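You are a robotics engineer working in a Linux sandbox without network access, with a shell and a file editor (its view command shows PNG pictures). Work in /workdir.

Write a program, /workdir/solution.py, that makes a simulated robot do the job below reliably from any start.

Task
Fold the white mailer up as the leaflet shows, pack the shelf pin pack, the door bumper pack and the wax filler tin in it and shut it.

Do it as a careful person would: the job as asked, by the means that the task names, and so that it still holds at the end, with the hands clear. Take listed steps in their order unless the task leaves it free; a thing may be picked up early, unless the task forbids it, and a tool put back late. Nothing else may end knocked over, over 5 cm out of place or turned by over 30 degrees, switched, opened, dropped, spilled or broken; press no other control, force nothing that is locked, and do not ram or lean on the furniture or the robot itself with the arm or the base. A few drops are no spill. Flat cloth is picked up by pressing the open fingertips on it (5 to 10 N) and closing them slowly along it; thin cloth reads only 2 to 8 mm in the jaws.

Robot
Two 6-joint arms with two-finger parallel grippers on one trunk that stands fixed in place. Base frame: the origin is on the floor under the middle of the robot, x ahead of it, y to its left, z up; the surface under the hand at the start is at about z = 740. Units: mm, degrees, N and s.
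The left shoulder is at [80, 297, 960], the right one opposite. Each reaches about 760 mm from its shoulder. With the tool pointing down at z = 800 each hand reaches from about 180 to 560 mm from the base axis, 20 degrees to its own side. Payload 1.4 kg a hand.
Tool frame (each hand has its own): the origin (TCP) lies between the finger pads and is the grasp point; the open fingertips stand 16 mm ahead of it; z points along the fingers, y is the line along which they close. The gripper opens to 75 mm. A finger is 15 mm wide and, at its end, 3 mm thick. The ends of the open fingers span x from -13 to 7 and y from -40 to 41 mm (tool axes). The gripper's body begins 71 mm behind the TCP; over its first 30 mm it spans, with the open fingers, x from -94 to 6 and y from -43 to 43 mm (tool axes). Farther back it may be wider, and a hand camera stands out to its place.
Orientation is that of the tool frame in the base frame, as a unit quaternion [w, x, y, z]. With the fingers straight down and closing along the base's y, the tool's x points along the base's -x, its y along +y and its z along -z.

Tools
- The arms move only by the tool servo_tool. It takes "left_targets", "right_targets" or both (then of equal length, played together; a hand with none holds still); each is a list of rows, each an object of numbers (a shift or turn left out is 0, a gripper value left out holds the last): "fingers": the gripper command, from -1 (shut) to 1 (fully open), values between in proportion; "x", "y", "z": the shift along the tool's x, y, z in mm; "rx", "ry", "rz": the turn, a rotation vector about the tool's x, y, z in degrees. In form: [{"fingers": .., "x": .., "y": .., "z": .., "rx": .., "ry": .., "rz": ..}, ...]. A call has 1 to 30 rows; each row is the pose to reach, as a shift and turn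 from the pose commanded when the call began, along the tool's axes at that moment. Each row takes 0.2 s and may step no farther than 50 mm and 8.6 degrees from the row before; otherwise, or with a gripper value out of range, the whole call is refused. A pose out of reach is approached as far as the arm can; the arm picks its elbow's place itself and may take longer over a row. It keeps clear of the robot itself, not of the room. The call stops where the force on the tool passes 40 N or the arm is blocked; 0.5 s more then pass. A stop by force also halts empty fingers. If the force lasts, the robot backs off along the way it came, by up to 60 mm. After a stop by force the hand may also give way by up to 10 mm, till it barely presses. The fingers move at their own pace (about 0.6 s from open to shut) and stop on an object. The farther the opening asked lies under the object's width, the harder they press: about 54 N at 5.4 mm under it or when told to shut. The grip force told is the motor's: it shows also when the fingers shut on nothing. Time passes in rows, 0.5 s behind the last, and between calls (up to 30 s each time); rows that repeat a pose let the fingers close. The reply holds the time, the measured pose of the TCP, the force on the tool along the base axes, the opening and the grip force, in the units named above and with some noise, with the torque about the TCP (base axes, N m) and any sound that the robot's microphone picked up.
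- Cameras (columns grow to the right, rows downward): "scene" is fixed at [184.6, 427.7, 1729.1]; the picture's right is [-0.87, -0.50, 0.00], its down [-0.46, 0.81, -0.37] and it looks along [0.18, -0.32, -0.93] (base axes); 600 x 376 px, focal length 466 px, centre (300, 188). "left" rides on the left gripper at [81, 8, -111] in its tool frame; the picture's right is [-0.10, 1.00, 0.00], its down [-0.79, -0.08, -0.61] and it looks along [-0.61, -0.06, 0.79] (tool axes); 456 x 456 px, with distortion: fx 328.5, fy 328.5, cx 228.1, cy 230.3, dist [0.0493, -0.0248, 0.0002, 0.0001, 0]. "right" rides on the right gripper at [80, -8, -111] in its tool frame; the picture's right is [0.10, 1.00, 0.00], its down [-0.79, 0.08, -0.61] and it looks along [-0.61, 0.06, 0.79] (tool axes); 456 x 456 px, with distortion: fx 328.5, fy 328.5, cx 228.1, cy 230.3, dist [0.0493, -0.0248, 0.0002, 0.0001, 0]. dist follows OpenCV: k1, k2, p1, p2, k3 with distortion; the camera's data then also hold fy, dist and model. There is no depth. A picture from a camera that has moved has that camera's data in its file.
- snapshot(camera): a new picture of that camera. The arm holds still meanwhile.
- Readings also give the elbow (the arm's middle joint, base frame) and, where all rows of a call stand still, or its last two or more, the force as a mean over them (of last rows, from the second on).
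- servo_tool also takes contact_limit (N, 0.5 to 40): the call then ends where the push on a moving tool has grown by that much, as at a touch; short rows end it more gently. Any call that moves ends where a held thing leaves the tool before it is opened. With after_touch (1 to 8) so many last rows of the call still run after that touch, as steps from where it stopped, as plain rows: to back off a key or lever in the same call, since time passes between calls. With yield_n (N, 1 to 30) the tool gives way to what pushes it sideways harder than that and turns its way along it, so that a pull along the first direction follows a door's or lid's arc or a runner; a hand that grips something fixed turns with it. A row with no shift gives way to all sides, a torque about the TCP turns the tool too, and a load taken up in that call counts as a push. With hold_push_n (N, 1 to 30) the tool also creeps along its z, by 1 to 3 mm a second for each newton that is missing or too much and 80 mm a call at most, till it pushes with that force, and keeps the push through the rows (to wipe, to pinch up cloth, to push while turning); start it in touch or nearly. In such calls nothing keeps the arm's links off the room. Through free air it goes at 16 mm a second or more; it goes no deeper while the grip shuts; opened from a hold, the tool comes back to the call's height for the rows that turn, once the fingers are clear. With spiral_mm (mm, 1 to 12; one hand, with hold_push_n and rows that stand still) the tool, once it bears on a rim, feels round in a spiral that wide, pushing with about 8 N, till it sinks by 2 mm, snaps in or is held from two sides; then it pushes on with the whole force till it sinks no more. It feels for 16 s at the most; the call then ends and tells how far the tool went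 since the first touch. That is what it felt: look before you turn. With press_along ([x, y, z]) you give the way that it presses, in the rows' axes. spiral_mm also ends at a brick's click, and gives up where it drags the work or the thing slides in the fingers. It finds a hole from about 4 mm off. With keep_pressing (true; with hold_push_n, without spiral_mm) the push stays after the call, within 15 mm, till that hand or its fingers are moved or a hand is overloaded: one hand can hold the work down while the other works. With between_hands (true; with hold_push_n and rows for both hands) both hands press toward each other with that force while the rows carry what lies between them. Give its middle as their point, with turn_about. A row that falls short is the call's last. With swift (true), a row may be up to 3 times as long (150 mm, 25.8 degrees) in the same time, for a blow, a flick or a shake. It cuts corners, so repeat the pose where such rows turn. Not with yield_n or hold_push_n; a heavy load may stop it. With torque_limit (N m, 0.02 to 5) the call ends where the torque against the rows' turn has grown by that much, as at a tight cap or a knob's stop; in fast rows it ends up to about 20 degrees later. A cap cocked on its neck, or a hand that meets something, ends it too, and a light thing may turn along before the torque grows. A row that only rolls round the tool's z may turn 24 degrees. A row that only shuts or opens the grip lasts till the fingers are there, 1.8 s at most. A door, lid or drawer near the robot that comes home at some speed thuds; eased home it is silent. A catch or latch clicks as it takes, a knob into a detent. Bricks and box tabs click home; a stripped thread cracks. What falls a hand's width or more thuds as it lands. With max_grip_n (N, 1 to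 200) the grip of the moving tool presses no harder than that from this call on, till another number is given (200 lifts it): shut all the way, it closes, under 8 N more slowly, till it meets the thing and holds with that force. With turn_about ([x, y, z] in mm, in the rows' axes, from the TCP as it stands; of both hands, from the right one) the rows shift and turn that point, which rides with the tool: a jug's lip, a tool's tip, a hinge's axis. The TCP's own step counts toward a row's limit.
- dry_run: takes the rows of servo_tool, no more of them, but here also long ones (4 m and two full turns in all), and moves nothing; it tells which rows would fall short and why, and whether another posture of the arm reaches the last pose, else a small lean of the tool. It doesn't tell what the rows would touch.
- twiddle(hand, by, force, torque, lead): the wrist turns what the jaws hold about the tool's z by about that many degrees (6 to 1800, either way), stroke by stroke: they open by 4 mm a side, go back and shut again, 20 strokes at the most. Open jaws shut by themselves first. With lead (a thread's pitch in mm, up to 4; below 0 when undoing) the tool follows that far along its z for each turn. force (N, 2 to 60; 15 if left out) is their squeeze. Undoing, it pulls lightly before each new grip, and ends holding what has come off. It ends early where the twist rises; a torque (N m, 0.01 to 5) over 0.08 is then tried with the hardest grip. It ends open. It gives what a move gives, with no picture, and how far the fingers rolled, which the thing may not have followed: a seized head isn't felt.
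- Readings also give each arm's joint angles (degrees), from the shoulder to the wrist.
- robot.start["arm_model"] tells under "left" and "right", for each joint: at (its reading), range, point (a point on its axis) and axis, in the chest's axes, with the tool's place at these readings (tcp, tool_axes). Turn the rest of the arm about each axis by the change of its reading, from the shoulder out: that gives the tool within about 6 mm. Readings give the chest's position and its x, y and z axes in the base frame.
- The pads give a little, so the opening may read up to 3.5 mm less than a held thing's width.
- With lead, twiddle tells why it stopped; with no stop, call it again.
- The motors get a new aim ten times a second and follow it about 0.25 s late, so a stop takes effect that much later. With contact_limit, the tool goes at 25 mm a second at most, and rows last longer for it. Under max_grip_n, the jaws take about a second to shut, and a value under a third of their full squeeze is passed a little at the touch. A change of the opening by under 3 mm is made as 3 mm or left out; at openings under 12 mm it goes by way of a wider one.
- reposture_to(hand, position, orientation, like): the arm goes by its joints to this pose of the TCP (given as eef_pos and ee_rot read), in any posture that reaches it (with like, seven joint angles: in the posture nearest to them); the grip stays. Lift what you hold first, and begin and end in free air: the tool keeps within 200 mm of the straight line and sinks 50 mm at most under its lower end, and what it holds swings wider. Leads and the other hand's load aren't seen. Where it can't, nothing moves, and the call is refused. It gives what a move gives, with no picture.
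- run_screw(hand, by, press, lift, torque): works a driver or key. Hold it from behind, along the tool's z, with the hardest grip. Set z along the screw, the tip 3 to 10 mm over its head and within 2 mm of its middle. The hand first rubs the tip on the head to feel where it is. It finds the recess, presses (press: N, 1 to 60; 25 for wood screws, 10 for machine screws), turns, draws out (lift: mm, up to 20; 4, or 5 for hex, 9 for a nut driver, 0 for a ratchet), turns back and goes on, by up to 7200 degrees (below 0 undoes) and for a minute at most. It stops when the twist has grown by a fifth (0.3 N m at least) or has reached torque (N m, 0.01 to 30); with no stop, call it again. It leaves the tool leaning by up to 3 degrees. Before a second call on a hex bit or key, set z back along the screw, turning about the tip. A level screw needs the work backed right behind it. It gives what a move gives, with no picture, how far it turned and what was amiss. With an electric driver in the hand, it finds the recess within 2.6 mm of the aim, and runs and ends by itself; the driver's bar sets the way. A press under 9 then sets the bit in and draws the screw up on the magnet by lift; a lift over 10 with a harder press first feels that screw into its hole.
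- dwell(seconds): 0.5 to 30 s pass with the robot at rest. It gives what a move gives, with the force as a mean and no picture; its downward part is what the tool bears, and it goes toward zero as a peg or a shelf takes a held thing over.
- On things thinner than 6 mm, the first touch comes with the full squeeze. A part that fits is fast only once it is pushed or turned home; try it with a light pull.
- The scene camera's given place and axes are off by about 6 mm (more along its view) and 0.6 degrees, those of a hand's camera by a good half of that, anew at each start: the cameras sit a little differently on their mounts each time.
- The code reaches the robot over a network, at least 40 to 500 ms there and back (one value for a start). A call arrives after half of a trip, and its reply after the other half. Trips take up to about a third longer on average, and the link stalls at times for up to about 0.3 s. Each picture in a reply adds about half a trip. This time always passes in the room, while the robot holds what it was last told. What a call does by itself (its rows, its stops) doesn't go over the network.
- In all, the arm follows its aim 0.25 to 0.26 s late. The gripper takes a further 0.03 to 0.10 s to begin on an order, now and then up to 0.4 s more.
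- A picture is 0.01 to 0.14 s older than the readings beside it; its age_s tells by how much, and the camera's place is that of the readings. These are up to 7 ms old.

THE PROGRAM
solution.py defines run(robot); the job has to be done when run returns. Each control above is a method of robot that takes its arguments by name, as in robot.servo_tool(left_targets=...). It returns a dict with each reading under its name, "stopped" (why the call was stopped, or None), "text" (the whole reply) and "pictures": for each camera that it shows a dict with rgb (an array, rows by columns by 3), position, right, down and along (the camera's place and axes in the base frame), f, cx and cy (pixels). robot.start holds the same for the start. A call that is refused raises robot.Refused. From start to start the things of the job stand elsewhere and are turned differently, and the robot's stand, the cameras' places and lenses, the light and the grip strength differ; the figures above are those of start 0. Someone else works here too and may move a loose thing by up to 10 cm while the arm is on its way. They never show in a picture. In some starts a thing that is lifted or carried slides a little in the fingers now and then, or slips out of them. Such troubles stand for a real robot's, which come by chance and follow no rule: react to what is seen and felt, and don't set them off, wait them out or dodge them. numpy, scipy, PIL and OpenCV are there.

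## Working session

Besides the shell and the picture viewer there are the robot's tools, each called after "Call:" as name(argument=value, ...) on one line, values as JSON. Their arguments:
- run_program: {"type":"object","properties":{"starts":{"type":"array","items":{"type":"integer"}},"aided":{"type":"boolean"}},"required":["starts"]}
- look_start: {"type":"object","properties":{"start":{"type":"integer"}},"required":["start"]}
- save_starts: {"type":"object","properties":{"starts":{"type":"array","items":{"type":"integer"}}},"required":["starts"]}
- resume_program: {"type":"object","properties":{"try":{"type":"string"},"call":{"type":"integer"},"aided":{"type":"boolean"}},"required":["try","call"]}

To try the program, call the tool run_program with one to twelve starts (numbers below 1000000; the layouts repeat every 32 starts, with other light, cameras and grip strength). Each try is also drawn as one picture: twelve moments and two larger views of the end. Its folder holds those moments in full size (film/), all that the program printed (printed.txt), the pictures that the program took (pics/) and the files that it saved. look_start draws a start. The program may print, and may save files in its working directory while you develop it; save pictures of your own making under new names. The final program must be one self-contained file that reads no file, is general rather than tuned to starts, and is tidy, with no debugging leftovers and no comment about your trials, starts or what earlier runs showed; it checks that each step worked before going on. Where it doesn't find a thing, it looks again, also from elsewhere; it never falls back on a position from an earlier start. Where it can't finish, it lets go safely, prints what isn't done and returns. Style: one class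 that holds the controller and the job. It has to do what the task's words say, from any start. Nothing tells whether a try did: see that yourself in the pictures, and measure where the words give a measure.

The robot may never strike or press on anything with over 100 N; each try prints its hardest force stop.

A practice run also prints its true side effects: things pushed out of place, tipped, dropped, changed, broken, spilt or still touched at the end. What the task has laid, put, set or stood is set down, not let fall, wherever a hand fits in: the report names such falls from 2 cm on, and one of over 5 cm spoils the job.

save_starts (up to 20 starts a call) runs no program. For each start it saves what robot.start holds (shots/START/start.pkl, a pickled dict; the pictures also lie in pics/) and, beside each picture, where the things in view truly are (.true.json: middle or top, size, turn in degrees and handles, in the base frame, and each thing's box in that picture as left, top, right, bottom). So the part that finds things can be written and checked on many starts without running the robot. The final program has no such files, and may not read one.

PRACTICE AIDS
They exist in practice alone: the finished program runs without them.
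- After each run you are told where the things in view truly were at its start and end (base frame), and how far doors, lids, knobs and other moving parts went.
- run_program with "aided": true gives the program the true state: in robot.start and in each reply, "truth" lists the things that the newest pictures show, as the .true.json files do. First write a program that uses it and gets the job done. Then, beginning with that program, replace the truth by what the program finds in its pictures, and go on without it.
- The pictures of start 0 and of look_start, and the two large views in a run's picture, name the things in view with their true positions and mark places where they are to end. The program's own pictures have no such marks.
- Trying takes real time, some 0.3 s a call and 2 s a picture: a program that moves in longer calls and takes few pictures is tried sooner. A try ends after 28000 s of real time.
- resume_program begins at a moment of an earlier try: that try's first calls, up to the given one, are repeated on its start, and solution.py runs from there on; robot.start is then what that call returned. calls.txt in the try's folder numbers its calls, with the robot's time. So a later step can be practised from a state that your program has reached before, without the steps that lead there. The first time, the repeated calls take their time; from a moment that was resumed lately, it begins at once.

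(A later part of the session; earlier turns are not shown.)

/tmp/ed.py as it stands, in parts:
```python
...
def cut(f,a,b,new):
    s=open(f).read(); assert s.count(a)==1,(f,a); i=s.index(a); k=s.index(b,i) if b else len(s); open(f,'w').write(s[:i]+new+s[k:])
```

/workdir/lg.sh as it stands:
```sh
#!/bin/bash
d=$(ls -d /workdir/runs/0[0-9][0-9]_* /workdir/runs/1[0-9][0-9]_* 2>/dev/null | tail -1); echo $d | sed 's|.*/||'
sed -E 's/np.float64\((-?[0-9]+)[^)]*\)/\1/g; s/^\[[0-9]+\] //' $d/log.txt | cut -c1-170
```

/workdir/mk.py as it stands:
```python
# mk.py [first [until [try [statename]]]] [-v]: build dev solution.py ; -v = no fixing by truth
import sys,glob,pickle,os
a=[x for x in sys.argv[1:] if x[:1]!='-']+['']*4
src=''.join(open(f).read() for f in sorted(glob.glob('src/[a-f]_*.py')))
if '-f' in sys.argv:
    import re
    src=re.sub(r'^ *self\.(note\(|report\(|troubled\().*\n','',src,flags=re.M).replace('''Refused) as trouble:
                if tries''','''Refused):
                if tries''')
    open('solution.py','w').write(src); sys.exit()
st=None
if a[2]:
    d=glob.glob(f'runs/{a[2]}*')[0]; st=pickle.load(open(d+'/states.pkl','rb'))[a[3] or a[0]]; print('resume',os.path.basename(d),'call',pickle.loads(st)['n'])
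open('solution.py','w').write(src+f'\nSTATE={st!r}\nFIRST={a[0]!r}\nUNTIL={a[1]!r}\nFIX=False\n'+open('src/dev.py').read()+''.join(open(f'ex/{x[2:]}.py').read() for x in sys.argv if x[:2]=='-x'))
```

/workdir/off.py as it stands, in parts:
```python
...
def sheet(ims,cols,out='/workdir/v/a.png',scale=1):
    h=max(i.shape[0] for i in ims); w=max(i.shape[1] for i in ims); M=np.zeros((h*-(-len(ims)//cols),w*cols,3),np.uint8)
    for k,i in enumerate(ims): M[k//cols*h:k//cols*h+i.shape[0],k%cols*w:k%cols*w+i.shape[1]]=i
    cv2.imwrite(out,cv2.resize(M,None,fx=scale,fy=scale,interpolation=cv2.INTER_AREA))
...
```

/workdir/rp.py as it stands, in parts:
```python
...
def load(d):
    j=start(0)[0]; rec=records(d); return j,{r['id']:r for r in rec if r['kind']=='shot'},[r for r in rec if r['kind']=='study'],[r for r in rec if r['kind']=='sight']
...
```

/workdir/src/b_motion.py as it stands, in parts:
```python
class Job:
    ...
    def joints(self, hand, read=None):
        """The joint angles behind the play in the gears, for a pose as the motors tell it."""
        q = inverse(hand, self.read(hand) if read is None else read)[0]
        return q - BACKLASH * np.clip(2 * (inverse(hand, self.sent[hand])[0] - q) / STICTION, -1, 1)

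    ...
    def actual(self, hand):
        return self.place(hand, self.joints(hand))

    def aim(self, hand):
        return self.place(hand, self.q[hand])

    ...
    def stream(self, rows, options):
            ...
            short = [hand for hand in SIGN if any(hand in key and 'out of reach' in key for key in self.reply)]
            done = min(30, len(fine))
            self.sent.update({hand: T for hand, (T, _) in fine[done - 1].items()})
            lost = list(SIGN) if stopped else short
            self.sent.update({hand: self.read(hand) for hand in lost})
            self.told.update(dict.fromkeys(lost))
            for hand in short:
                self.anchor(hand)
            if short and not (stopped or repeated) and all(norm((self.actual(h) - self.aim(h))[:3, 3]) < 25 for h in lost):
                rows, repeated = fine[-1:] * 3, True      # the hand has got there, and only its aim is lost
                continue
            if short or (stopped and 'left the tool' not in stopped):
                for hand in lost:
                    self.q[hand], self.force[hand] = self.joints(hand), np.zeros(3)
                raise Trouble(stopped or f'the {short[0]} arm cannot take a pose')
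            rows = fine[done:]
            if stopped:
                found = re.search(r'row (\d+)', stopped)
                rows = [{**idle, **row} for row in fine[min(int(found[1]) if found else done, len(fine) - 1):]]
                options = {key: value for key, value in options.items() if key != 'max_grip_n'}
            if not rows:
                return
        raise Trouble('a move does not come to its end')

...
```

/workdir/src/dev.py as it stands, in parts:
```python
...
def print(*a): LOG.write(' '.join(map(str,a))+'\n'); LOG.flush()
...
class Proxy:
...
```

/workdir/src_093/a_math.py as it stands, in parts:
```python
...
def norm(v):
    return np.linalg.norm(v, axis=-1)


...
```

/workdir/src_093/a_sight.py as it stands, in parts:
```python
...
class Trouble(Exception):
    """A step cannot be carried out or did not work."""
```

```bash
cd /workdir && ./lg.sh
```

```text
099_start249
== right_side [375] t=762
look lift_side 0.77 ri=29(+2~2)  B(415,169,-92,0)
gripped r [193 -5 18] e[-2 -5 -3] F[1 -1 2] g2.3/33 ri:32
lifted (96, 24) r [109 -5 104] e[14 -5 -5] F[6 -2 -1] g2.3/33 ro:70 rt:2 ri:27
look roll_side 0.66 e[ 1.  -2.1  0.6] ro=36(+0~6)? ri=29(-1~6)  B(397,116,-91,0) ro:37 ri:29
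rolled r [78 23 30] e[-3 -1 3] F[0 -1 3] g28.6/1 ro:90 rt:10 rbe:90 ri:140
clamped r [87 23 24] e[-3 -1 6] F[-2 -2 8] g8.3/41 rt:57 ri:122
6 r [85 24 17] e[-2 -6 -9] F[-1 -2 5] g15.4/0 rt:51
jaws r [87 24 17] e[0 -7 -9] F[0 -1 4] g10.4/4 rt:56
13 r [87 23 14] e[-1 -8 -5] F[0 -3 13] g10.1/2 rt:58 ri:120
  [402] !! stopped in row 4 (right hand): the held thing left the tool; the comma 
18 r [87 24 12] e[-1 -6 -4] F[0 -6 20] g9.7/0 B(399,117,-90,0) rt:70 ri:109
  [404] !!  click, click
22 r [87 24 10] e[-1 -6 -4] F[0 -7 26] g9.6/0 back:89 rt:87 ri:93
== pack [414] t=844
```

```bash
cd /workdir && cat > ex/short.py <<'E'

_g=Proxy.__getattr__
def _ga(s,name):
    call=_g(s,name)
    def c(**k):
        r=call(**k)
        if name=='reposture_to': print('REPOSTURE',r.get('stopped'))
        if k.get('max_grip_n')==14 and not Proxy.__dict__.get('hit'):
            Proxy.hit=1; r=dict(r); r['right rows out of reach']='fake'; print('INJ short')
        return r
    return c
Proxy.__getattr__=_ga
E
python3 mk.py right_side pack 093_start249 -xshort
```

```text
resume 093_start249 call 373
```

Call:
resume_program(try="093_start249", call=373, aided=true)

```text
start 249: the program ran to its end; ended at 885 s after 70 calls; force stops 0; side effects: none; picture: runs/100_start249/film.png
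truly, at the start (base frame, mm): white mailer middle [471.0, 123.0, 741.0], turned -71.0 degrees; shelf pin pack middle [579.0, -210.0, 749.0], turned -154.0 degrees; white mailer inside top [475.0, 125.0, 743.0], turned -71.0 degrees; door bumper pack middle [691.0, -38.0, 748.0], turned 128.0 degrees; wax filler tin middle [398.0, -149.0, 749.0], turned -76.0 degrees; white mailer left front ear middle [346.0, 205.0, 741.0], turned to -0.0 degrees (shut 90.0, open 0.0); white mailer front wall middle [383.0, 93.0, 741.0], turned to 0.0 degrees (shut 90.0, open 0.0); white mailer left outer wall middle [431.0, 243.0, 741.0], turned to 0.0 degrees (shut 90.0, open 0.0); white mailer left wall top middle [419.0, 277.0, 741.0], turned to 0.0 degrees (shut 90.0, open 0.0); white mailer left inner wall middle [408.0, 310.0, 741.0], turned to 0.0 degrees (shut 90.0, open 0.0); white mailer left back ear middle [521.0, 264.0, 741.0], turned to 0.0 degrees (shut 90.0, open 0.0); white mailer right front ear middle [421.0, -18.0, 741.0], turned to -0.0 degrees (shut 90.0, open 0.0); white mailer back wall middle [561.0, 154.0, 741.0], turned to -0.0 degrees (shut 90.0, open 0.0); white mailer right outer wall middle [512.0, 4.0, 741.0], turned to 0.0 degrees (shut 90.0, open 0.0); white mailer right wall top middle [523.0, -30.0, 741.0], turned to 0.0 degrees (shut 90.0, open 0.0); white mailer right back ear middle [597.0, 42.0, 741.0], turned to 0.0 degrees (shut 90.0, open 0.0)
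truly, at the end (base frame, mm): white mailer middle [396.0, 120.0, 741.0], turned -90.0 degrees; shelf pin pack middle [579.0, -210.0, 749.0], turned -154.0 degrees; door bumper pack middle [493.0, -179.0, 748.0], turned 128.0 degrees; wax filler tin middle [398.0, -149.0, 749.0], turned -76.0 degrees; white mailer right wall top middle [396.0, 30.0, 807.0], turned to 82.5 degrees (shut 90.0, open 0.0); white mailer right front ear middle [362.0, 30.0, 773.0], turned to 89.6 degrees (shut 90.0, open 0.0); white mailer right outer wall middle [396.0, 26.0, 774.0], turned to 89.6 degrees (shut 90.0, open 0.0); white mailer right inner wall middle [396.0, 34.0, 775.0], turned to 96.8 degrees (shut 90.0, open 0.0); white mailer front wall middle [335.0, 120.0, 774.0], turned to 90.0 degrees (shut 90.0, open 0.0); white mailer right lid wing middle [458.0, 14.0, 867.0], turned to -0.5 degrees (shut 90.0, open 0.0); white mailer back wall middle [457.0, 120.0, 774.0], turned to 90.4 degrees (shut 90.0, open 0.0); white mailer lid middle [458.0, 120.0, 866.0], turned to -1.0 degrees (shut 90.0, open 0.0); white mailer left inner wall middle [396.0, 206.0, 776.0], turned to 99.7 degrees (shut 90.0, open 0.0); white mailer left wall top middle [396.0, 210.0, 807.0], turned to 79.6 degrees (shut 90.0, open 0.0); white mailer left front ear middle [362.0, 210.0, 773.0], turned to 89.6 degrees (shut 90.0, open 0.0); white mailer left outer wall middle [396.0, 213.0, 774.0], turned to 89.7 degrees (shut 90.0, open 0.0)
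truly, parts that move: white mailer left front ear turns from 90 (shut) to 0 (open) degrees: -0 at the start, -0 to 89.7 on the way, 89.6 at the end; white mailer front wall turns from 90 (shut) to 0 (open) degrees: 0 at the start, 0 to 90 on the way, 90 at the end; white mailer left outer wall turns from 90 (shut) to 0 (open) degrees: 0 at the start, 0 to 90.1 on the way, 89.7 at the end; white mailer left wall top turns from 90 (shut) to 0 (open) degrees: 0 at the start, 0 to 80.8 on the way, 79.6 at the end; white mailer left inner wall turns from 90 (shut) to 0 (open) degrees: 0 at the start, 0 to 99.9 on the way, 99.7 at the end; white mailer left back ear turns from 90 (shut) to 0 (open) degrees: 0 at the start, 0 to 89.7 on the way, 89.6 at the end; white mailer right front ear turns from 90 (shut) to 0 (open) degrees: -0 at the start, -0 to 90.6 on the way, 89.6 at the end; white mailer back wall turns from 90 (shut) to 0 (open) degrees: -0 at the start, -0 to 90.7 on the way, 90.4 at the end
```

```bash
cd /workdir && ./lg.sh
```

```text
100_start249
== right_side [375] t=762
look lift_side 0.78 ri=29(+2~2)  B(415,169,-92,0)
gripped r [193 -5 18] e[-2 -5 -3] F[1 -1 2] g2.3/33 ri:32
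lifted (96, 24) r [110 -4 104] e[14 -4 -5] F[7 -5 -1] g2.3/33 ro:71 rt:2 ri:27
look roll_side 0.63 ro=36(+0~6)? ri=29(-1~6)  B(398,114,-91,0) ro:38 ri:29
rolled r [78 22 30] e[-3 -2 3] F[0 -1 3] g28.9/0 ro:90 rt:10 rbe:90 ri:140
  [394] !! stopped in row 7 (right hand): the held thing left the tool; the comma 
clamped r [87 24 24] e[-3 0 6] F[0 -3 8] g8.2/54 rt:57 ri:122
6 r [86 27 17] e[-3 -4 -8] F[1 -3 5] g14.6/1 B(400,115,-91,0) rt:51
  [401] !! stopped in row 6 (right hand): the held thing left the tool; the comma 
INJ short
REPOSTURE None
  [402] TROUBLE stopped in row 6 (right hand): the held thing left the tool; the commanded pose is now the measured one @ fingers:546 latch:1367 roll_side:1342 lock:1383
then l [-91 33 21] e[0 0 0] F[0 0 -1] g8.8/31 rt:58 ri:120
then r [88 29 19] e[0 0 0] F[0 -1 0] g9.7/4
look anew 0.76 ro=53(+0~2)? rt=30(+0~12)? ri=75(+1~12) rfe=93(+4~2)  ro:52 rt:33 ri:74
look lift_side 0.72 rt=30(-3~12) ri=75(+1~12) 
look roll_side 0.70 rt=30(-3~12) ri=75(+1~12)  B(395,117,-90,0)
rolled r [79 26 29] e[-2 2 1] F[2 0 2] g30.0/0 back:91 rt:43 ri:111
  [423] !! stopped in row 7 (right hand): the held thing left the tool; the comma 
clamped r [88 24 18] e[-2 0 0] F[-2 0 7] g8.3/50 B(397,117,-90,1) rt:60 ri:119
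6 r [86 25 17] e[-3 -5 -3] F[0 -4 8] g15.4/0 rt:56 ri:117
jaws r [89 26 16] e[-1 -5 -4] F[1 -4 8] g9.5/1 rt:62
13 r [89 25 14] e[0 -6 -3] F[1 -6 15] g9.5/1 rt:66 ri:114
18 r [89 24 12] e[0 -6 -4] F[-1 -8 20] g9.5/1 rt:74 ri:106
  [433] !!  click, click
22 r [89 24 10] e[-1 -6 -3] F[1 -7 25] g9.5/1 rt:83 ri:98
== pack [443] t=884
```

```bash
cd /workdir && python3 - <<'E'
from ed import *
cut(B,"            if short and not (stopped or repeated)","            if not rows:\n","""            astray = [h for h in short if repeated or norm((self.actual(h) - self.aim(h))[:3, 3]) > 25]
            if astray or (stopped and 'left the tool' not in stopped):
                for hand in lost:
                    self.q[hand], self.force[hand] = self.joints(hand), np.zeros(3)
                raise Trouble(f'the {astray[0]} arm cannot take a pose' if astray else stopped)
            rows = fine[done:]
            if short:                                     # the hand has got there, and only its aim is lost
                rows, repeated = fine[-1:] * 3, True
            elif stopped:
                found = re.search(r'row (\\d+)', stopped)
                rows = fine[min(int(found[1]) if found else done, len(fine) - 1):]
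            if stopped:
                rows = [{**idle, **row} for row in rows]
                options = {key: value for key, value in options.items() if key != 'max_grip_n'}
""")
E
sed -n '/    def stream/,/    def anchor/p' src/b_motion.py | tail -32; python3 mk.py right_side pack 093_start249 -xshort
```

```text
                        values['fingers'], self.told[hand] = float(np.clip(gap / 37.5 - 1, -1, 1)), gap
                    targets.setdefault(hand + '_targets', []).append(values)
            self.reply = self.robot.servo_tool(**targets, **options)
            self.heard += self.reply.get('heard', '')
            stopped = self.reply['stopped']
            short = [hand for hand in SIGN if any(hand in key and 'out of reach' in key for key in self.reply)]
            done = min(30, len(fine))
            self.sent.update({hand: T for hand, (T, _) in fine[done - 1].items()})
            lost = list(SIGN) if stopped else short
            self.sent.update({hand: self.read(hand) for hand in lost})
            self.told.update(dict.fromkeys(lost))
            for hand in short:
                self.anchor(hand)
            astray = [h for h in short if repeated or norm((self.actual(h) - self.aim(h))[:3, 3]) > 25]
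            if astray or (stopped and 'left the tool' not in stopped):
                for hand in lost:
                    self.q[hand], self.force[hand] = self.joints(hand), np.zeros(3)
                raise Trouble(f'the {astray[0]} arm cannot take a pose' if astray else stopped)
            rows = fine[done:]
            if short:                                     # the hand has got there, and only its aim is lost
                rows, repeated = fine[-1:] * 3, True
            elif stopped:
                found = re.search(r'row (\d+)', stopped)
                rows = fine[min(int(found[1]) if found else done, len(fine) - 1):]
            if stopped:
                rows = [{**idle, **row} for row in rows]
                options = {key: value for key, value in options.items() if key != 'max_grip_n'}
            if not rows:
                return
        raise Trouble('a move does not come to its end')

    def anchor(self, hand):
resume 093_start249 call 373
```

Call:
resume_program(try="093_start249", call=373, aided=true)

```text
start 249: the program ran to its end; ended at 846 s after 45 calls; force stops 0; side effects: none; picture: runs/101_start249/film.png
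truly, at the start (base frame, mm): white mailer middle [471.0, 123.0, 741.0], turned -71.0 degrees; shelf pin pack middle [579.0, -210.0, 749.0], turned -154.0 degrees; white mailer inside top [475.0, 125.0, 743.0], turned -71.0 degrees; door bumper pack middle [691.0, -38.0, 748.0], turned 128.0 degrees; wax filler tin middle [398.0, -149.0, 749.0], turned -76.0 degrees; white mailer left front ear middle [346.0, 205.0, 741.0], turned to -0.0 degrees (shut 90.0, open 0.0); white mailer front wall middle [383.0, 93.0, 741.0], turned to 0.0 degrees (shut 90.0, open 0.0); white mailer left outer wall middle [431.0, 243.0, 741.0], turned to 0.0 degrees (shut 90.0, open 0.0); white mailer left wall top middle [419.0, 277.0, 741.0], turned to 0.0 degrees (shut 90.0, open 0.0); white mailer left inner wall middle [408.0, 310.0, 741.0], turned to 0.0 degrees (shut 90.0, open 0.0); white mailer left back ear middle [521.0, 264.0, 741.0], turned to 0.0 degrees (shut 90.0, open 0.0); white mailer right front ear middle [421.0, -18.0, 741.0], turned to -0.0 degrees (shut 90.0, open 0.0); white mailer back wall middle [561.0, 154.0, 741.0], turned to -0.0 degrees (shut 90.0, open 0.0); white mailer right outer wall middle [512.0, 4.0, 741.0], turned to 0.0 degrees (shut 90.0, open 0.0); white mailer right wall top middle [523.0, -30.0, 741.0], turned to 0.0 degrees (shut 90.0, open 0.0); white mailer right back ear middle [597.0, 42.0, 741.0], turned to 0.0 degrees (shut 90.0, open 0.0)
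truly, at the end (base frame, mm): white mailer middle [400.0, 118.0, 741.0], turned -91.0 degrees; shelf pin pack middle [579.0, -210.0, 749.0], turned -154.0 degrees; white mailer inside top [404.0, 118.0, 743.0], turned -91.0 degrees; door bumper pack middle [493.0, -179.0, 748.0], turned 128.0 degrees; wax filler tin middle [398.0, -149.0, 749.0], turned -76.0 degrees; white mailer right wall top middle [398.0, 28.0, 807.0], turned to 79.9 degrees (shut 90.0, open 0.0); white mailer right front ear middle [364.0, 28.0, 773.0], turned to 89.6 degrees (shut 90.0, open 0.0); white mailer right outer wall middle [398.0, 24.0, 774.0], turned to 89.7 degrees (shut 90.0, open 0.0); white mailer right inner wall middle [398.0, 32.0, 776.0], turned to 99.4 degrees (shut 90.0, open 0.0); white mailer front wall middle [338.0, 119.0, 774.0], turned to 90.0 degrees (shut 90.0, open 0.0); white mailer right lid wing middle [463.0, 11.0, 867.0], turned to -0.5 degrees (shut 90.0, open 0.0); white mailer back wall middle [462.0, 117.0, 774.0], turned to 89.2 degrees (shut 90.0, open 0.0); white mailer lid middle [464.0, 117.0, 866.0], turned to -0.9 degrees (shut 90.0, open 0.0); white mailer left inner wall middle [401.0, 204.0, 776.0], turned to 99.9 degrees (shut 90.0, open 0.0); white mailer left wall top middle [401.0, 208.0, 807.0], turned to 79.4 degrees (shut 90.0, open 0.0); white mailer left front ear middle [367.0, 208.0, 773.0], turned to 89.6 degrees (shut 90.0, open 0.0)
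truly, parts that move: white mailer left front ear turns from 90 (shut) to 0 (open) degrees: -0 at the start, -0 to 89.7 on the way, 89.6 at the end; white mailer front wall turns from 90 (shut) to 0 (open) degrees: 0 at the start, 0 to 90 on the way, 90 at the end; white mailer left outer wall turns from 90 (shut) to 0 (open) degrees: 0 at the start, 0 to 90.1 on the way, 89.7 at the end; white mailer left wall top turns from 90 (shut) to 0 (open) degrees: 0 at the start, 0 to 80.6 on the way, 79.4 at the end; white mailer left inner wall turns from 90 (shut) to 0 (open) degrees: 0 at the start, 0 to 99.9 on the way, 99.9 at the end; white mailer left back ear turns from 90 (shut) to 0 (open) degrees: 0 at the start, 0 to 89.7 on the way, 89.6 at the end; white mailer right front ear turns from 90 (shut) to 0 (open) degrees: -0 at the start, -0 to 90.6 on the way, 89.6 at the end; white mailer back wall turns from 90 (shut) to 0 (open) degrees: -0 at the start, -0 to 89.2 on the way, 89.2 at the end
```

```bash
cd /workdir && ./lg.sh
```

```text
101_start249
== right_side [375] t=762
look lift_side 0.77 ri=29(+2~2)  B(415,169,-92,0)
gripped r [193 -5 19] e[-2 -5 -3] F[1 0 3] g2.3/33 rt:2 ri:32
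lifted (96, 24) r [110 -4 104] e[15 -4 -5] F[7 -5 -1] g2.3/34 ro:70 ri:27
look roll_side 0.65 ro=36(+0~6)? ri=29(-1~6)  B(398,115,-91,0) ro:37 ri:29
rolled r [78 22 30] e[-3 -2 3] F[-1 0 1] g29.0/0 ro:90 rt:10 rbe:90 ri:141
  [394] !! stopped in row 7 (right hand): the held thing left the tool; the comma 
clamped r [87 23 22] e[-3 -1 4] F[0 -3 7] g8.3/46 rt:57 ri:122
6 r [85 26 18] e[-2 -5 -6] F[2 -3 5] g13.4/1 rt:52
  [401] !! stopped in row 2 (right hand): the held thing left the tool; the comma 
INJ short
REPOSTURE None
  [403] !! stopped in row 4 (right hand): the held thing left the tool; the comma 
jaws r [86 29 18] e[-1 -2 -6] F[-2 -1 4] g9.8/4 B(401,116,-90,0) rt:58 ri:120
13 r [87 27 16] e[-1 -4 -3] F[0 -3 13] g9.5/2 rt:60
18 r [87 27 14] e[-1 -4 -3] F[0 -7 19] g9.4/0 rt:67 ri:113
22 r [87 26 12] e[0 -5 -3] F[-3 -6 24] g9.4/1 rt:80 ri:101
  [408] !!  click, click
25 r [89 24 7] e[2 -7 -6] F[-1 -8 28] g9.4/1 back:89
== pack [418] t=846
```

```bash
cd /workdir && sed -n '1,/def roll_side/p' src/d_steps.py; sed -n '/def step_front_ears/,$p' src/d_steps.py | tail -n +9
```

```text
    # ---------------------------------------------------------------- moving the mailer

    def footprint(self, box):
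        """Outlines of all panels, seen from above."""
        return [apply(self.panel(name, box=box), np.c_[outline, np.zeros(len(outline))])[:, :2].astype(np.float32)
                for name, (_, _, outline) in PANELS.items()]

    def swept(self, path):
        return [outline for box in path for outline in self.footprint(box)]

    def route(self, start, stops):
        """Poses that lead the mailer through stops (x, y, yaw), kept between the robot's bench
        and whatever stands at the back of the table."""
        path, at = [], unflat(start)
        for stop in stops:
            change = np.array(stop) - at
            change[2] = wrap(change[2] - 30) + 30
            n = int(max(abs(change[2]) / 8, norm(change[:2]) / 25)) + 1
            for x, y, yaw in at + np.outer(np.arange(1, n + 1) / n, change):
                xs = np.vstack(self.footprint(flat(0, 0, yaw)))[:, 0]
                path.append(flat(np.clip(x, 176 - xs.min(), self.far - xs.max()), y, yaw))
            at = at + change
        return path

    def plan_turn(self):
        """A way for the blank to where the left hand can fold its front wall, as clear of the things as can be."""
        def merit(route):
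            outlines = self.swept(route)
            return sum(min(room_at(place, outlines), 46) for place in self.things.values())

        x, y, yaw = unflat(self.box)
        return max((self.route(self.box, [(x, aside, yaw)] * int(aside > y + 10)
                               + [(max(410, self.near + 70), aside, np.interp(aside, [150, 300], [-5, 20]))])
                    for aside in np.arange(150, self.left - 85, 15)), key=merit)

    def pointing(self, hand, p):
        """Tool pose that points down at p and leans toward the shoulder as far as the reach calls for."""
        back = np.array([60, 300 * SIGN[hand]]) - p[:2]
        return shift(*p) @ tool(heading(back) - 70 * SIGN[hand], np.interp(norm(back), [330, 680], [0, 52]), heading(back))

    def drag(self, path):
        """Slides the flat blank along as much of a path as two pressed fingertips can do at one go."""
        path, options = [self.box] + path, {}
        spots = [(x, y) for x in (-200, -125, -60, 0, 60, 125, 200) for y in (-95, -30, 30, 95, 185, 270)
                 if abs(x) <= (200 if abs(y) < 50 else 125 if y < 100 else 60 if y < 200 else 0)]
        for hand in SIGN:
            options[hand] = []
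            for spot in spots:
                poses, balls = [], []
                for p in (apply(box, (*spot, 2)) for box in path):
                    q, room = self.reach(hand, self.pointing(hand, p))
                    if room < 15 or clearance({hand: q}) < 20 or p[0] < self.near + 18 or p[1] > self.left - 15:
                        break
                    poses.append(self.place(hand, q))
                    balls.append(spheres(hand, links(hand, q)))
                options[hand].append((np.array(spot), poses, balls))
        best = (0, 0, None)
        for a, left, left_balls in options[L]:
            for b, right, right_balls in options[R]:
                gaps = [min((norm(p[:, None] - q) - r[:, None] - s).min(), p[0, 1] - q[0, 1] - 60)
                        for (p, r), (q, s) in zip(left_balls, right_balls)]
                n = np.argmax(np.array(gaps + [0]) < 25)
                best = max(best, (n, -abs(norm(a - b) - 240) - norm(a + b - (0, 90)) / 4, {L: left[:n], R: right[:n]}),
                           key=lambda choice: choice[:2])
        n, _, poses = best
        if n < 2:
            raise Trouble('the hands find no hold to slide the blank')
        self.travel({h: shift(z=14) @ poses[h][0] for h in SIGN}, {L: 0, R: 0}, max_grip_n=20)
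        self.look(L, R)
        if norm(unflat(inv(path[0]) @ self.box)) > 8:
            return
        self.move_both({h: poses[h][:1] for h in SIGN}, step=5)
        self.play({h: [self.q[h]] * 4 for h in SIGN}, forces={h: (0, 0, -7) for h in SIGN})
        with suppress(Trouble):
            for i in range(1, n, 3):
                goals = {h: poses[h][i:i + 3] for h in SIGN}
                ways = {h: unit(apply(goals[h][-1], TIP) - apply(poses[h][i - 1], TIP)) for h in SIGN}
                self.move_both(goals, forces={h: 4.5 * ways[h] - (0, 0, 7) for h in SIGN}, step=10, wait=1)
                self.box = path[min(i + 2, n - 1)]
                self.note(f'dragged {i}/{n}/{len(path)} {unflat(self.box)}', L)
                self.note('dragged', R)
        self.play({h: [self.joints(h)] * 2 for h in SIGN}, forces={h: (0, 0, 0) for h in SIGN})
        self.move_both({h: [self.raised(self.aim(h), 100)] for h in SIGN})
        self.look(L, R, doubt=14)

    def carry(self, hands, stops):
        """Slides the mailer through poses (x, y, yaw) by what the hands hold of it."""
        held, path, at = {h: inv(self.box) @ self.aim(h) for h in hands}, [self.box], unflat(self.box)
        for stop in stops:
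            n = int(abs(stop[2] - at[2]) / 10) + 1
            path += [flat(*(at + (np.array(stop) - at) * (i + 1) / n)) for i in range(n)]
            at = np.array(stop, float)
        self.move_both({h: [shift(z=3) @ B @ held[h] for B in path] + [path[-1] @ held[h]] for h in hands},
                       forces={h: (0, 0, 0) for h in hands}, step=16, swing=4)
        self.box = path[-1]

    def hold_down(self, hand, x, y, lean):
        """Pins the mailer to the table with shut fingertips at (x, y) of the box frame."""
        def at(height):
            return self.box @ shift(x, y, height) @ tool(-90, lean)

        self.approach(hand, lambda: at(14), 0, max_grip_n=20)
        self.move(hand, at(2), step=6)
        self.press(hand, 14)

    def take(self, hand, newtons, thickness=2.4):
        """Shuts the fingers on the faces of a flap or wall."""
        if abs(self.grip(hand, newtons) - thickness) > 1.3 + thickness / 6:
            raise Trouble(f'the {hand} hand has not got hold of the card')
        self.note('gripped', hand)

    def let_go(self, hand, gap=26, rise=45):
        if norm(self.force[hand]):
            self.relax(hand)
        self.fingers(hand, gap)
        self.move(hand, self.aim(hand) @ shift(z=-rise))

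    # ---------------------------------------------------------------- folding

    def pinch_up(self, hand, name, width, tilt, along=0, lean=0):
        """Creases a flap that lies on the table or stands at a slope: one fingertip presses on
        the crease, the other takes the flap's edge, and the hand tilts about the first."""
        start = self.angle[name]
        behind, spare = (2.5, 7) if start < 10 else (5.5, 14)
        span = width * cos(start) + behind - 0.5
        wide = min(74, span + spare)
        level, share = (-np.degrees(3 / wide), 0.25) if start < 10 else (2, 0)

        def at(t, gap, height=0.0, inward=0):
            return self.across(self.hinge(name), -behind - inward, 0.5 + height, t, along, lean, gap / 2)

        inward = 14 * (start < 10)          # the outer finger comes down over the flap and sweeps its place clear
        self.approach(hand, lambda: at(level, wide, 16 + width * sin(start), inward), wide, flap=name, max_grip_n=16)
        self.move(hand, [at(level, wide, 11, inward), at(level, wide, 8)], step=12)
        self.settle(hand)
        self.move(hand, at(level, wide), step=4)
        self.contact[hand] = apply(inv(at(level, wide)) @ at(level, 2 * share * wide), TIP)
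        self.press(hand, 16, 5)
        for newtons in (16, 21, 26) if start < 10 else ():       # till the fingertip has slid over the crease
            self.move(hand, at(level, span - 2), gap=width - 4.5, wait=4, max_grip_n=newtons)
            self.note('squeezed', hand)
            if self.opening(hand) < width + 0.8:
                break
        self.move(hand, at(level, span - 2), gap=0, wait=4, max_grip_n=11)
        self.note('pinched', hand)
        span = max(self.opening(hand) + 2, span - 8)
        self.contact[hand] = apply(inv(at(level, span)) @ at(level, 0), TIP)
        self.move(hand, [at(t, span) for t in np.linspace(level, tilt, 9)[1:]], swing=4)
        self.note('tilted', hand)
        self.dwell(3)
        free = min(74, width + 12)
        self.move(hand, [at(tilt, free)] * 2, gap=[0, 75], force=(0, 0, -4), wait=1)     # the arm is slower than the jaws
        self.move(hand, [at(tilt, free, 8), at(tilt / 2, free, 14), at(0, free, 18)], force=(0, 0, 0))
        self.move(hand, at(0, free, 60))
        self.bent(name, 0.6 * (start + tilt) - 7)
        self.measure(hand, name)

    def crease(self, hand, name, width, along, lean, least):
        """Pinches a flap up till it stays at some angle."""
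        for _ in range(9):
            if self.angle[name] >= least:
                return
            self.pinch_up(hand, name, width, 66 if self.angle[name] >= 10 else 46 if least > 20 else 52, along, lean)
        raise Trouble(f'the {name} flap takes no crease')

    def take_flap(self, hand, name, depth, along, leans):
        """Takes a raised flap by its faces. Tells the hand's pose in the flap's frame, after the
        mailer's place and the flap's angle have been taken from it."""
        def at(more, lean, out=0.0):
            a = self.angle[name] + more
            return self.across(self.hinge(name), (depth + out) * cos(a), (depth + out) * sin(a), a - 90, along, lean)

        way = self.choose(hand, list(product((2, 8, 14, 20), leans)), lambda *way: [at(*way, 36), at(*way)])
        self.travel({hand: at(*way, 36)}, {hand: 40}, 70)
        self.move(hand, at(*way), step=8)
        self.take(hand, 35)
        T = inv(self.hinge(name)) @ self.actual(hand)
        x, _, z = apply(T, TIP)
        self.angle[name] = heading([-T[0, 2], -T[2, 2]])
        self.box = shift(*(x - z * cos(self.angle[name]) / sin(self.angle[name])) * self.hinge(name)[:3, 0]) @ self.box
        return inv(self.panel(name)) @ self.actual(hand)

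    def stand_up(self, hand, name, width, along, leans, least, most):
        """Folds a flap so far over that it springs back to upright."""
        self.crease(hand, name, width, along, leans[0], 34)
        peak = 154
        for _ in range(5):
            if least <= self.angle[name] <= most:
                return
            top = peak if self.angle[name] < least else self.angle[name] - (self.angle[name] - 78) / 0.6
            held = self.take_flap(hand, name, width - 30, along, leans)
            H = self.hinge(name)
            self.move(hand, [H @ ry(-a) @ held for a in np.linspace(self.angle[name], top, 20)], force=(0, 0, -4), wait=1)
            self.note('over', hand)
            self.dwell(8)
            self.move(hand, [H @ ry(-a) @ held for a in np.linspace(top, 92, 12)[1:]], force=(0, 0, 0))
            self.let_go(hand)
            self.bent(name, 88, 8)
            if name == 'front':
                for side in SIGN:
                    self.bent(side + ' front ear', -20, 8)
            self.measure(hand, name)
            if top == peak:
                peak = np.clip(peak + (87 - self.angle[name]) / 0.6, 140, 166)
        raise Trouble(f'the {name} flap does not stay upright')

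    def twist(self, hand, name, at):
        """Takes a flap by its faces, leads it far over through the poses `at` its angles, and back to square."""
        start = self.angle[name]
        self.move(hand, at(start), step=10)
        self.take(hand, 32)
        self.bent(name, 40)
        self.move(hand, [at(a) for a in np.linspace(start, 153.5, 24)[1:]], swing=7.5, wait=1)
        self.note('over', hand)
        if self.opening(hand) < 1:
            raise Trouble(f'the {name} has slipped from the fingers')
        self.dwell(8)
        self.move(hand, [at(a) for a in np.linspace(153.5, 92, 10)[1:]], swing=7.5)
        self.let_go(hand, 23)
        self.bent(name, 88.5, 7)

    def twist_in(self, hand, name):
        """Takes an ear of the upright front wall from above and rolls it about its crease."""
        def at(a, rise=0.0):
            H = self.hinge(name)
            up = np.sign(H[2, 1])
            return H @ ry(-a) @ shift(34, up * (38 + rise)) @ rx(-90 * up) @ tool(180)

        self.approach(hand, lambda: at(self.angle[name], 45), 36, 93, name)
        self.twist(hand, name, at)
        self.measure(hand, name)

    def fin(self, hand, a, slant, back=0.0):
        """Tool pose that holds the back ear on the hand's side while the back wall stands at `a`."""
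        aside = SIGN[hand] * (90 + 26 * cos(self.angle[hand + ' back ear']))
        return self.hinge('back') @ ry(-a) @ shift(30, aside, 26) @ ry(90 - slant) @ tool(180) @ shift(z=-back)

    def raise_back(self, hand):
        """Turns the back wall upright by the ear on the hand's side and keeps it there, pressed
        to the table. It takes two grips, as the wrist cannot follow a whole right angle."""
        def at(*where):
            return self.fin(hand, *where)

        for _ in range(4):
            start = self.angle['back']
            slant, = self.choose(hand, [(k,) for k in range(44, 92, 2)],
                                 lambda k: [at(start, k), self.raised(at(start, k, 36), 75)], room=4)
            top = min(92, 144 - slant)
            self.approach(hand, lambda: at(start, slant, 36), 30, height=75)
            self.move(hand, at(start, slant), step=8)
            self.take(hand, 50)
            self.contact[hand] = apply(inv(self.aim(hand)) @ self.hinge('back'), [0, 90 * SIGN[hand], 0])
            self.move(hand, [at(a, slant) for a in np.linspace(start, top, 16)[1:]], force=(0, 0, -1), wait=1)
            self.note(f'raised {slant}', hand)
            if top == 92:
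                self.doubt.update(lid=3, tuck=3)
                return self.bent('back', 90, 4)
            self.dwell(5)
            self.bent('back', 0.6 * top - 6, 8)
            self.move(hand, [at(a, slant) for a in np.linspace(top, self.angle['back'], 7)[1:]], force=(0, 0, 0))
            self.let_go(hand, rise=36)
            self.measure(hand, 'back')
        raise Trouble('the back wall does not come up')

    def lift_side(self, hand):
        """Takes the creased inner wall by its faces and swings the whole side upright."""
        def at(a, most, lean, reach=36.0):
            slope = min(a + max(self.angle[hand + ' inner'] + 3, 34), most)
            x, z = 71.8 * cos(a) + reach * cos(slope), 71.8 * sin(a) + reach * sin(slope)
            return self.across(self.hinge(hand + ' outer'), x, z, slope - 90, 0, lean)

        if self.angle[hand + ' outer'] > 25:
            return self.approach(hand, lambda: self.across(self.hinge(hand + ' outer'), 50, 135, -20, 0, 24), 50, 135)
        way = self.choose(hand, list(product((104, 96, 89, 82), (24, 18, 30))),
                          lambda *way: [at(0, *way, 90), at(0, *way), at(85, *way)], over=18)
        self.approach(hand, lambda: at(0, *way, 90), 28, flap=hand + ' inner')
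        self.move(hand, at(0, *way), step=10)
        self.take(hand, 30)
        self.bent(hand + ' outer', 20, 2)
        self.move(hand, [at(a, *way) for a in range(5, 86, 5)], step=12)
        self.note(f'lifted {way}', hand)
        self.dwell(4)
        self.move(hand, [at(a, *way) for a in range(75, 44, -10)], step=14)
        self.fingers(hand, 50)
        self.move(hand, at(45, *way, 85))
        self.bent(hand + ' outer', {L: 42, R: 36}[hand], 6)
        self.bent(hand + ' top', 2)
        self.doubt[hand + ' top'], self.doubt[hand + ' inner'] = 2, 6

    def roll_side(self, hand):

    def step_crease_sides(self):
        self.park(R)
        for side in (R, L):
            self.crease(L, side + ' inner', 65, 33, 10, 15)

    def step_back_ears(self):
        for side in (R, L):
            self.stand_up(L, side + ' back ear', 55.9, 34, (16, 22), 78, 97)

    def step_left_side(self):
        """Raises the back wall, hands it over to the right hand and rolls the left side."""
        def hand_over():
            self.press(L, 5)
            self.approach(R, lambda: self.fin(R, 90, 44, 50), 34, doubt=12)
            self.move(R, self.fin(R, 90, 44), step=8)
            self.take(R, 50)
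            self.contact[R] = apply(inv(self.aim(R)) @ self.hinge('back'), [0, -90, 0])
            self.carry([L, R], [(412, self.bench[1], -90)])

        if self.angle[L + ' outer'] == 90:
            return
        self.hold_down(R, 128, -25, 42)
        self.persist(L, lambda: self.raise_back(L), 'back')
        self.persist(R, hand_over)
        self.let_go(L)
        H = self.hinge('back')
        self.move(R, H @ ry(4) @ inv(H) @ self.aim(R), force=(0, 0, -10), wait=3)
        self.note('held', R)
        self.lock_side(L)
        if self.gap[L] < 16:
            self.grip(L, 30)
        self.let_go(R)

    def step_right_side(self):
        """Holds the mailer by its finished side and rolls the other."""
        def bring():
            self.carry([L], [(max(385, self.near + 50), 120, -90)])
            self.press(L, 10)

        if self.angle[R + ' outer'] == 90:
            return
        if self.gap[L]:
            self.take_wall(L)
        self.lock_side(R, bring)
        self.let_go(R, 24)
        self.let_go(L, 24)
        self.park(L)
```

```bash
cd /workdir && for d in 093_start250 070_start234 070_start237; do echo "# $d"; grep -n -B7 -A2 -m1 -E '!!.*(force|40 N)' runs/$d/log.txt | cut -c1-150; done
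```

```text
# 093_start250
24-[59] dragged r [201 -23 3] e[1 7 1] F[-2 -1 5] g0.0/8
25-[60] dragged 10/13/21 [429.3 300.  -39.8] l [-9 90 -1] e[-9 -5 -3] F[4 0 5] g0.0/9 B(417,319,-63,0)
26-[60] dragged r [206 -26 2] e[6 4 0] F[-1 -7 5] g0.0/8
27-[65] look drag 0.82 e[ 2.6 -0.5 -0.8] 
28-[69] look drag 0.97 
29-[72] dragged 1/9/9 [422.2 253.4 -41.8] l [-3 81 -1] e[-3 -14 -3] F[1 4 5] g0.0/10 B(410,272,-48,0)
30-[72] dragged r [132 -103 0] e[7 -8 -2] F[-4 -3 10] g0.0/8
31:  [73] !! stopped in row 8 (right hand): the force on the tool passed its limit  
32-[78] look drag 0.98  B(393,244,-45,0)
33-[82] look drag 0.96 
# 070_start234
11-[43] look drag 0.93 
12-[46] dragged 1/17/17 [398.5 127.5 -95.2] l [-6 94 3] e[-6 -1 1] F[4 1 6] g0.0/0 B(404,120,-94,0)
13-[46] dragged r [185 -30 0] e[-15 0 -2] F[3 0 5] g0.0/0
14-[47] dragged 4/17/17 [397.2 150.  -80.2] l [-5 96 3] e[-5 1 1] F[5 1 6] g0.0/0 B(407,151,-88,0)
15-[47] dragged r [189 -13 1] e[-11 17 -1] F[0 -2 2] g0.0/0
16-[48] dragged 7/17/17 [403.3 150.  -57.6] l [-6 98 2] e[-6 3 0] F[4 0 5] g0.0/0 B(408,169,-80,0)
17-[48] dragged r [201 -21 2] e[1 9 0] F[-2 -4 5] g0.0/0
18:  [49] !! stopped in row 9 (right hand): the force on the tool passed its limit  
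19-[54] look drag 0.97  B(395,183,-75,0)
20-[58] look drag 0.95 
# 070_start237
17-[49] dragged r [195 -21 5] e[-5 9 3] F[0 0 5] g0.0/0
18-[50] dragged 10/14/14 [424.4 150.  -12.7] l [-22 96 -1] e[-22 1 -3] F[4 0 6] g0.0/0 B(410,180,-51,0)
19-[50] dragged r [189 -26 3] e[-11 4 1] F[-5 -7 9] g0.0/0
20-[51] dragged 13/14/14 [422. 150.  -5.] l [-24 98 -1] e[-24 3 -3] F[5 -1 8] g0.0/0 B(397,183,-50,0)
21-[51] dragged r [187 -25 2] e[-13 5 0] F[-7 -9 11] g0.0/0
22-[56] look drag 0.78 
23-[61] look drag 0.93 
24:  [64] !! stopped in row 9 (right hand): the force on the tool passed its limit  
25-[69] look drag 0.93  B(385,187,-45,0)
26-[73] look drag 0.95 
```

```bash
cd /workdir && for x in 093_start250:73 070_start234:49 070_start237:64; do d=${x%:*}; c=${x#*:}; echo "# $d"; grep -E "^ *($((c-1))|$c|$((c+1)))[ :.]" runs/$d/calls.txt | cut -c1-300; done; grep -c . runs/093_start250/calls.txt; grep -h 'bias' runs/093_start250/log.txt runs/070_start234/log.txt runs/070_start237/log.txt | sed 's/.*edge/edge/'
```

```text
# 093_start250
72 151.0 s servo_tool
73 153.3 s servo_tool
74 154.4 s servo_tool
# 070_start234
48 98.3 s servo_tool
49 100.7 s servo_tool
50 101.7 s servo_tool
# 070_start237
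63 116.1 s servo_tool
64 118.5 s servo_tool
65 119.6 s servo_tool
647
edge 352.0
edge 302.0
edge 352.0
```

```bash
cd /workdir && cat t84.py; python3 - <<'E'
from rp import *
ims=[]
for d,c in (('093_start250',73),('070_start234',49),('070_start237',64)):
    j,S,T,_=load(d)
    ids=[i for i in S if c<i[0]<=c+6 and i[1] in('scene','right')]
    for i in ids:
        im=cv2.imdecode(S[i]['p']['rgb'],1)[...,::-1].copy(); cv2.putText(im,f'{d[9:]} {i}',(3,14),0,.5,(0,255,255),1); ims.append(im[:376])
sheet(ims,6,scale=.55)
E
```

```text
from off import *
d,calls=sys.argv[1],[int(c) for c in sys.argv[2].split(',')]
ims=[]
for r in records(d):
    if r['kind']=='shot' and r['id'][0] in calls:
        im=cv2.imdecode(r['p']['rgb'],1)[...,::-1].copy()
        if r['cam']=='scene': im=cv2.resize(im[100:376,150:450],None,fx=1.5,fy=1.5)
        cv2.putText(im,str(r['id']),(3,14),0,.5,(0,255,255),1); ims.append(im)
sheet(ims,min(4,len(ims)))
```

View /workdir/v/a.png

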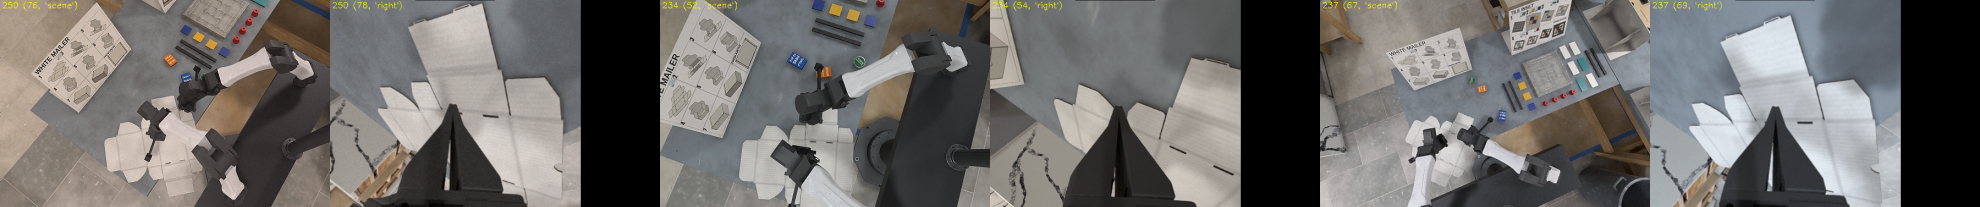

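```bash
cd /workdir && python3 mk.py -f && python3 -m py_compile solution.py && cp solution.py final_102.py && rm -rf src_102 && cp -r src src_102 && grep -nE 'note\(|report\(|troubled|truth|open\(|pickle|TODO|start ?[0-9]' solution.py; grep -n 'print(' solution.py; wc -l solution.py; awk 'length>135' solution.py | wc -l; sed -n 1,30p solution.py
```

```text
1030:    def footprint(self, box):
1036:        return [outline for box in path for outline in self.footprint(box)]
1047:                xs = np.vstack(self.footprint(flat(0, 0, yaw)))[:, 0]
1394:        corners = np.vstack(self.footprint(self.box))
1409:            now, turning = self.footprint(self.box), self.swept(route)
1670:                self.fetch(name, self.footprint(self.box))
1967:                print(f'Gave up: {trouble}. Not done: {", ".join(words for _, words in steps[k:])}.')
1969:        print('The mailer is folded, packed and shut.')
1973 solution.py
0
"""Folds a roll-end mailer from its flat blank, packs three things in it and shuts it.

Units are mm, degrees and N. The box frame stands on the table under the middle of the
mailer's floor, with +y toward the lid; its +x side is called right. A hinge frame has x
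along the unfolded flap, y along the crease and z toward the inside of the box.
"""
import re
from contextlib import suppress
from itertools import islice, product
from types import SimpleNamespace

import cv2
import numpy as np
from scipy.spatial.transform import Rotation

L, R = 'left', 'right'
SIGN = {L: 1, R: -1}
TABLE = 740.0
TIP = np.array([2.5, 0.0, 16.0])                    # middle between the fingertips, tool frame
PALM = np.array([6.0, 0.0, -71.0])                  # front edge of the gripper's body
LIMITS = np.array([[-148, 173], [-88, 118], [2, 175], [-88, 88], [2, 178], [-118, 118]], float)
BACKLASH = np.array([0.14, 0.05, 0, 0.05, 0.08, 0.05])   # how far each joint trails its motor ...
STICTION = np.array([0.38, 0.9, 0.7, 0.5, 0.28, 0.42]) + BACKLASH      # ... and its aim
GEARING = np.array([0.993] * 5 + [1])                    # degrees that a joint turns for each that is read
HOME = np.array([20, 40, 70, 60, 90, 0.0])               # a posture in the middle of the work
STIFFNESS = np.array([80.0, 80, 80, 10, 10, 10])         # N m per radian
DOWN = np.diag([-1.0, 1, -1])
PINS, BUMPERS, TIN = 'shelf pin pack', 'door bumper pack', 'wax filler tin'
SIZES = {PINS: (45, 70, 18), BUMPERS: (42, 60, 17), TIN: (48, 48, 18)}
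HUES = {PINS: (133, 15, 0.14),                      # direction of log(red, blue over green), its leeway,
```

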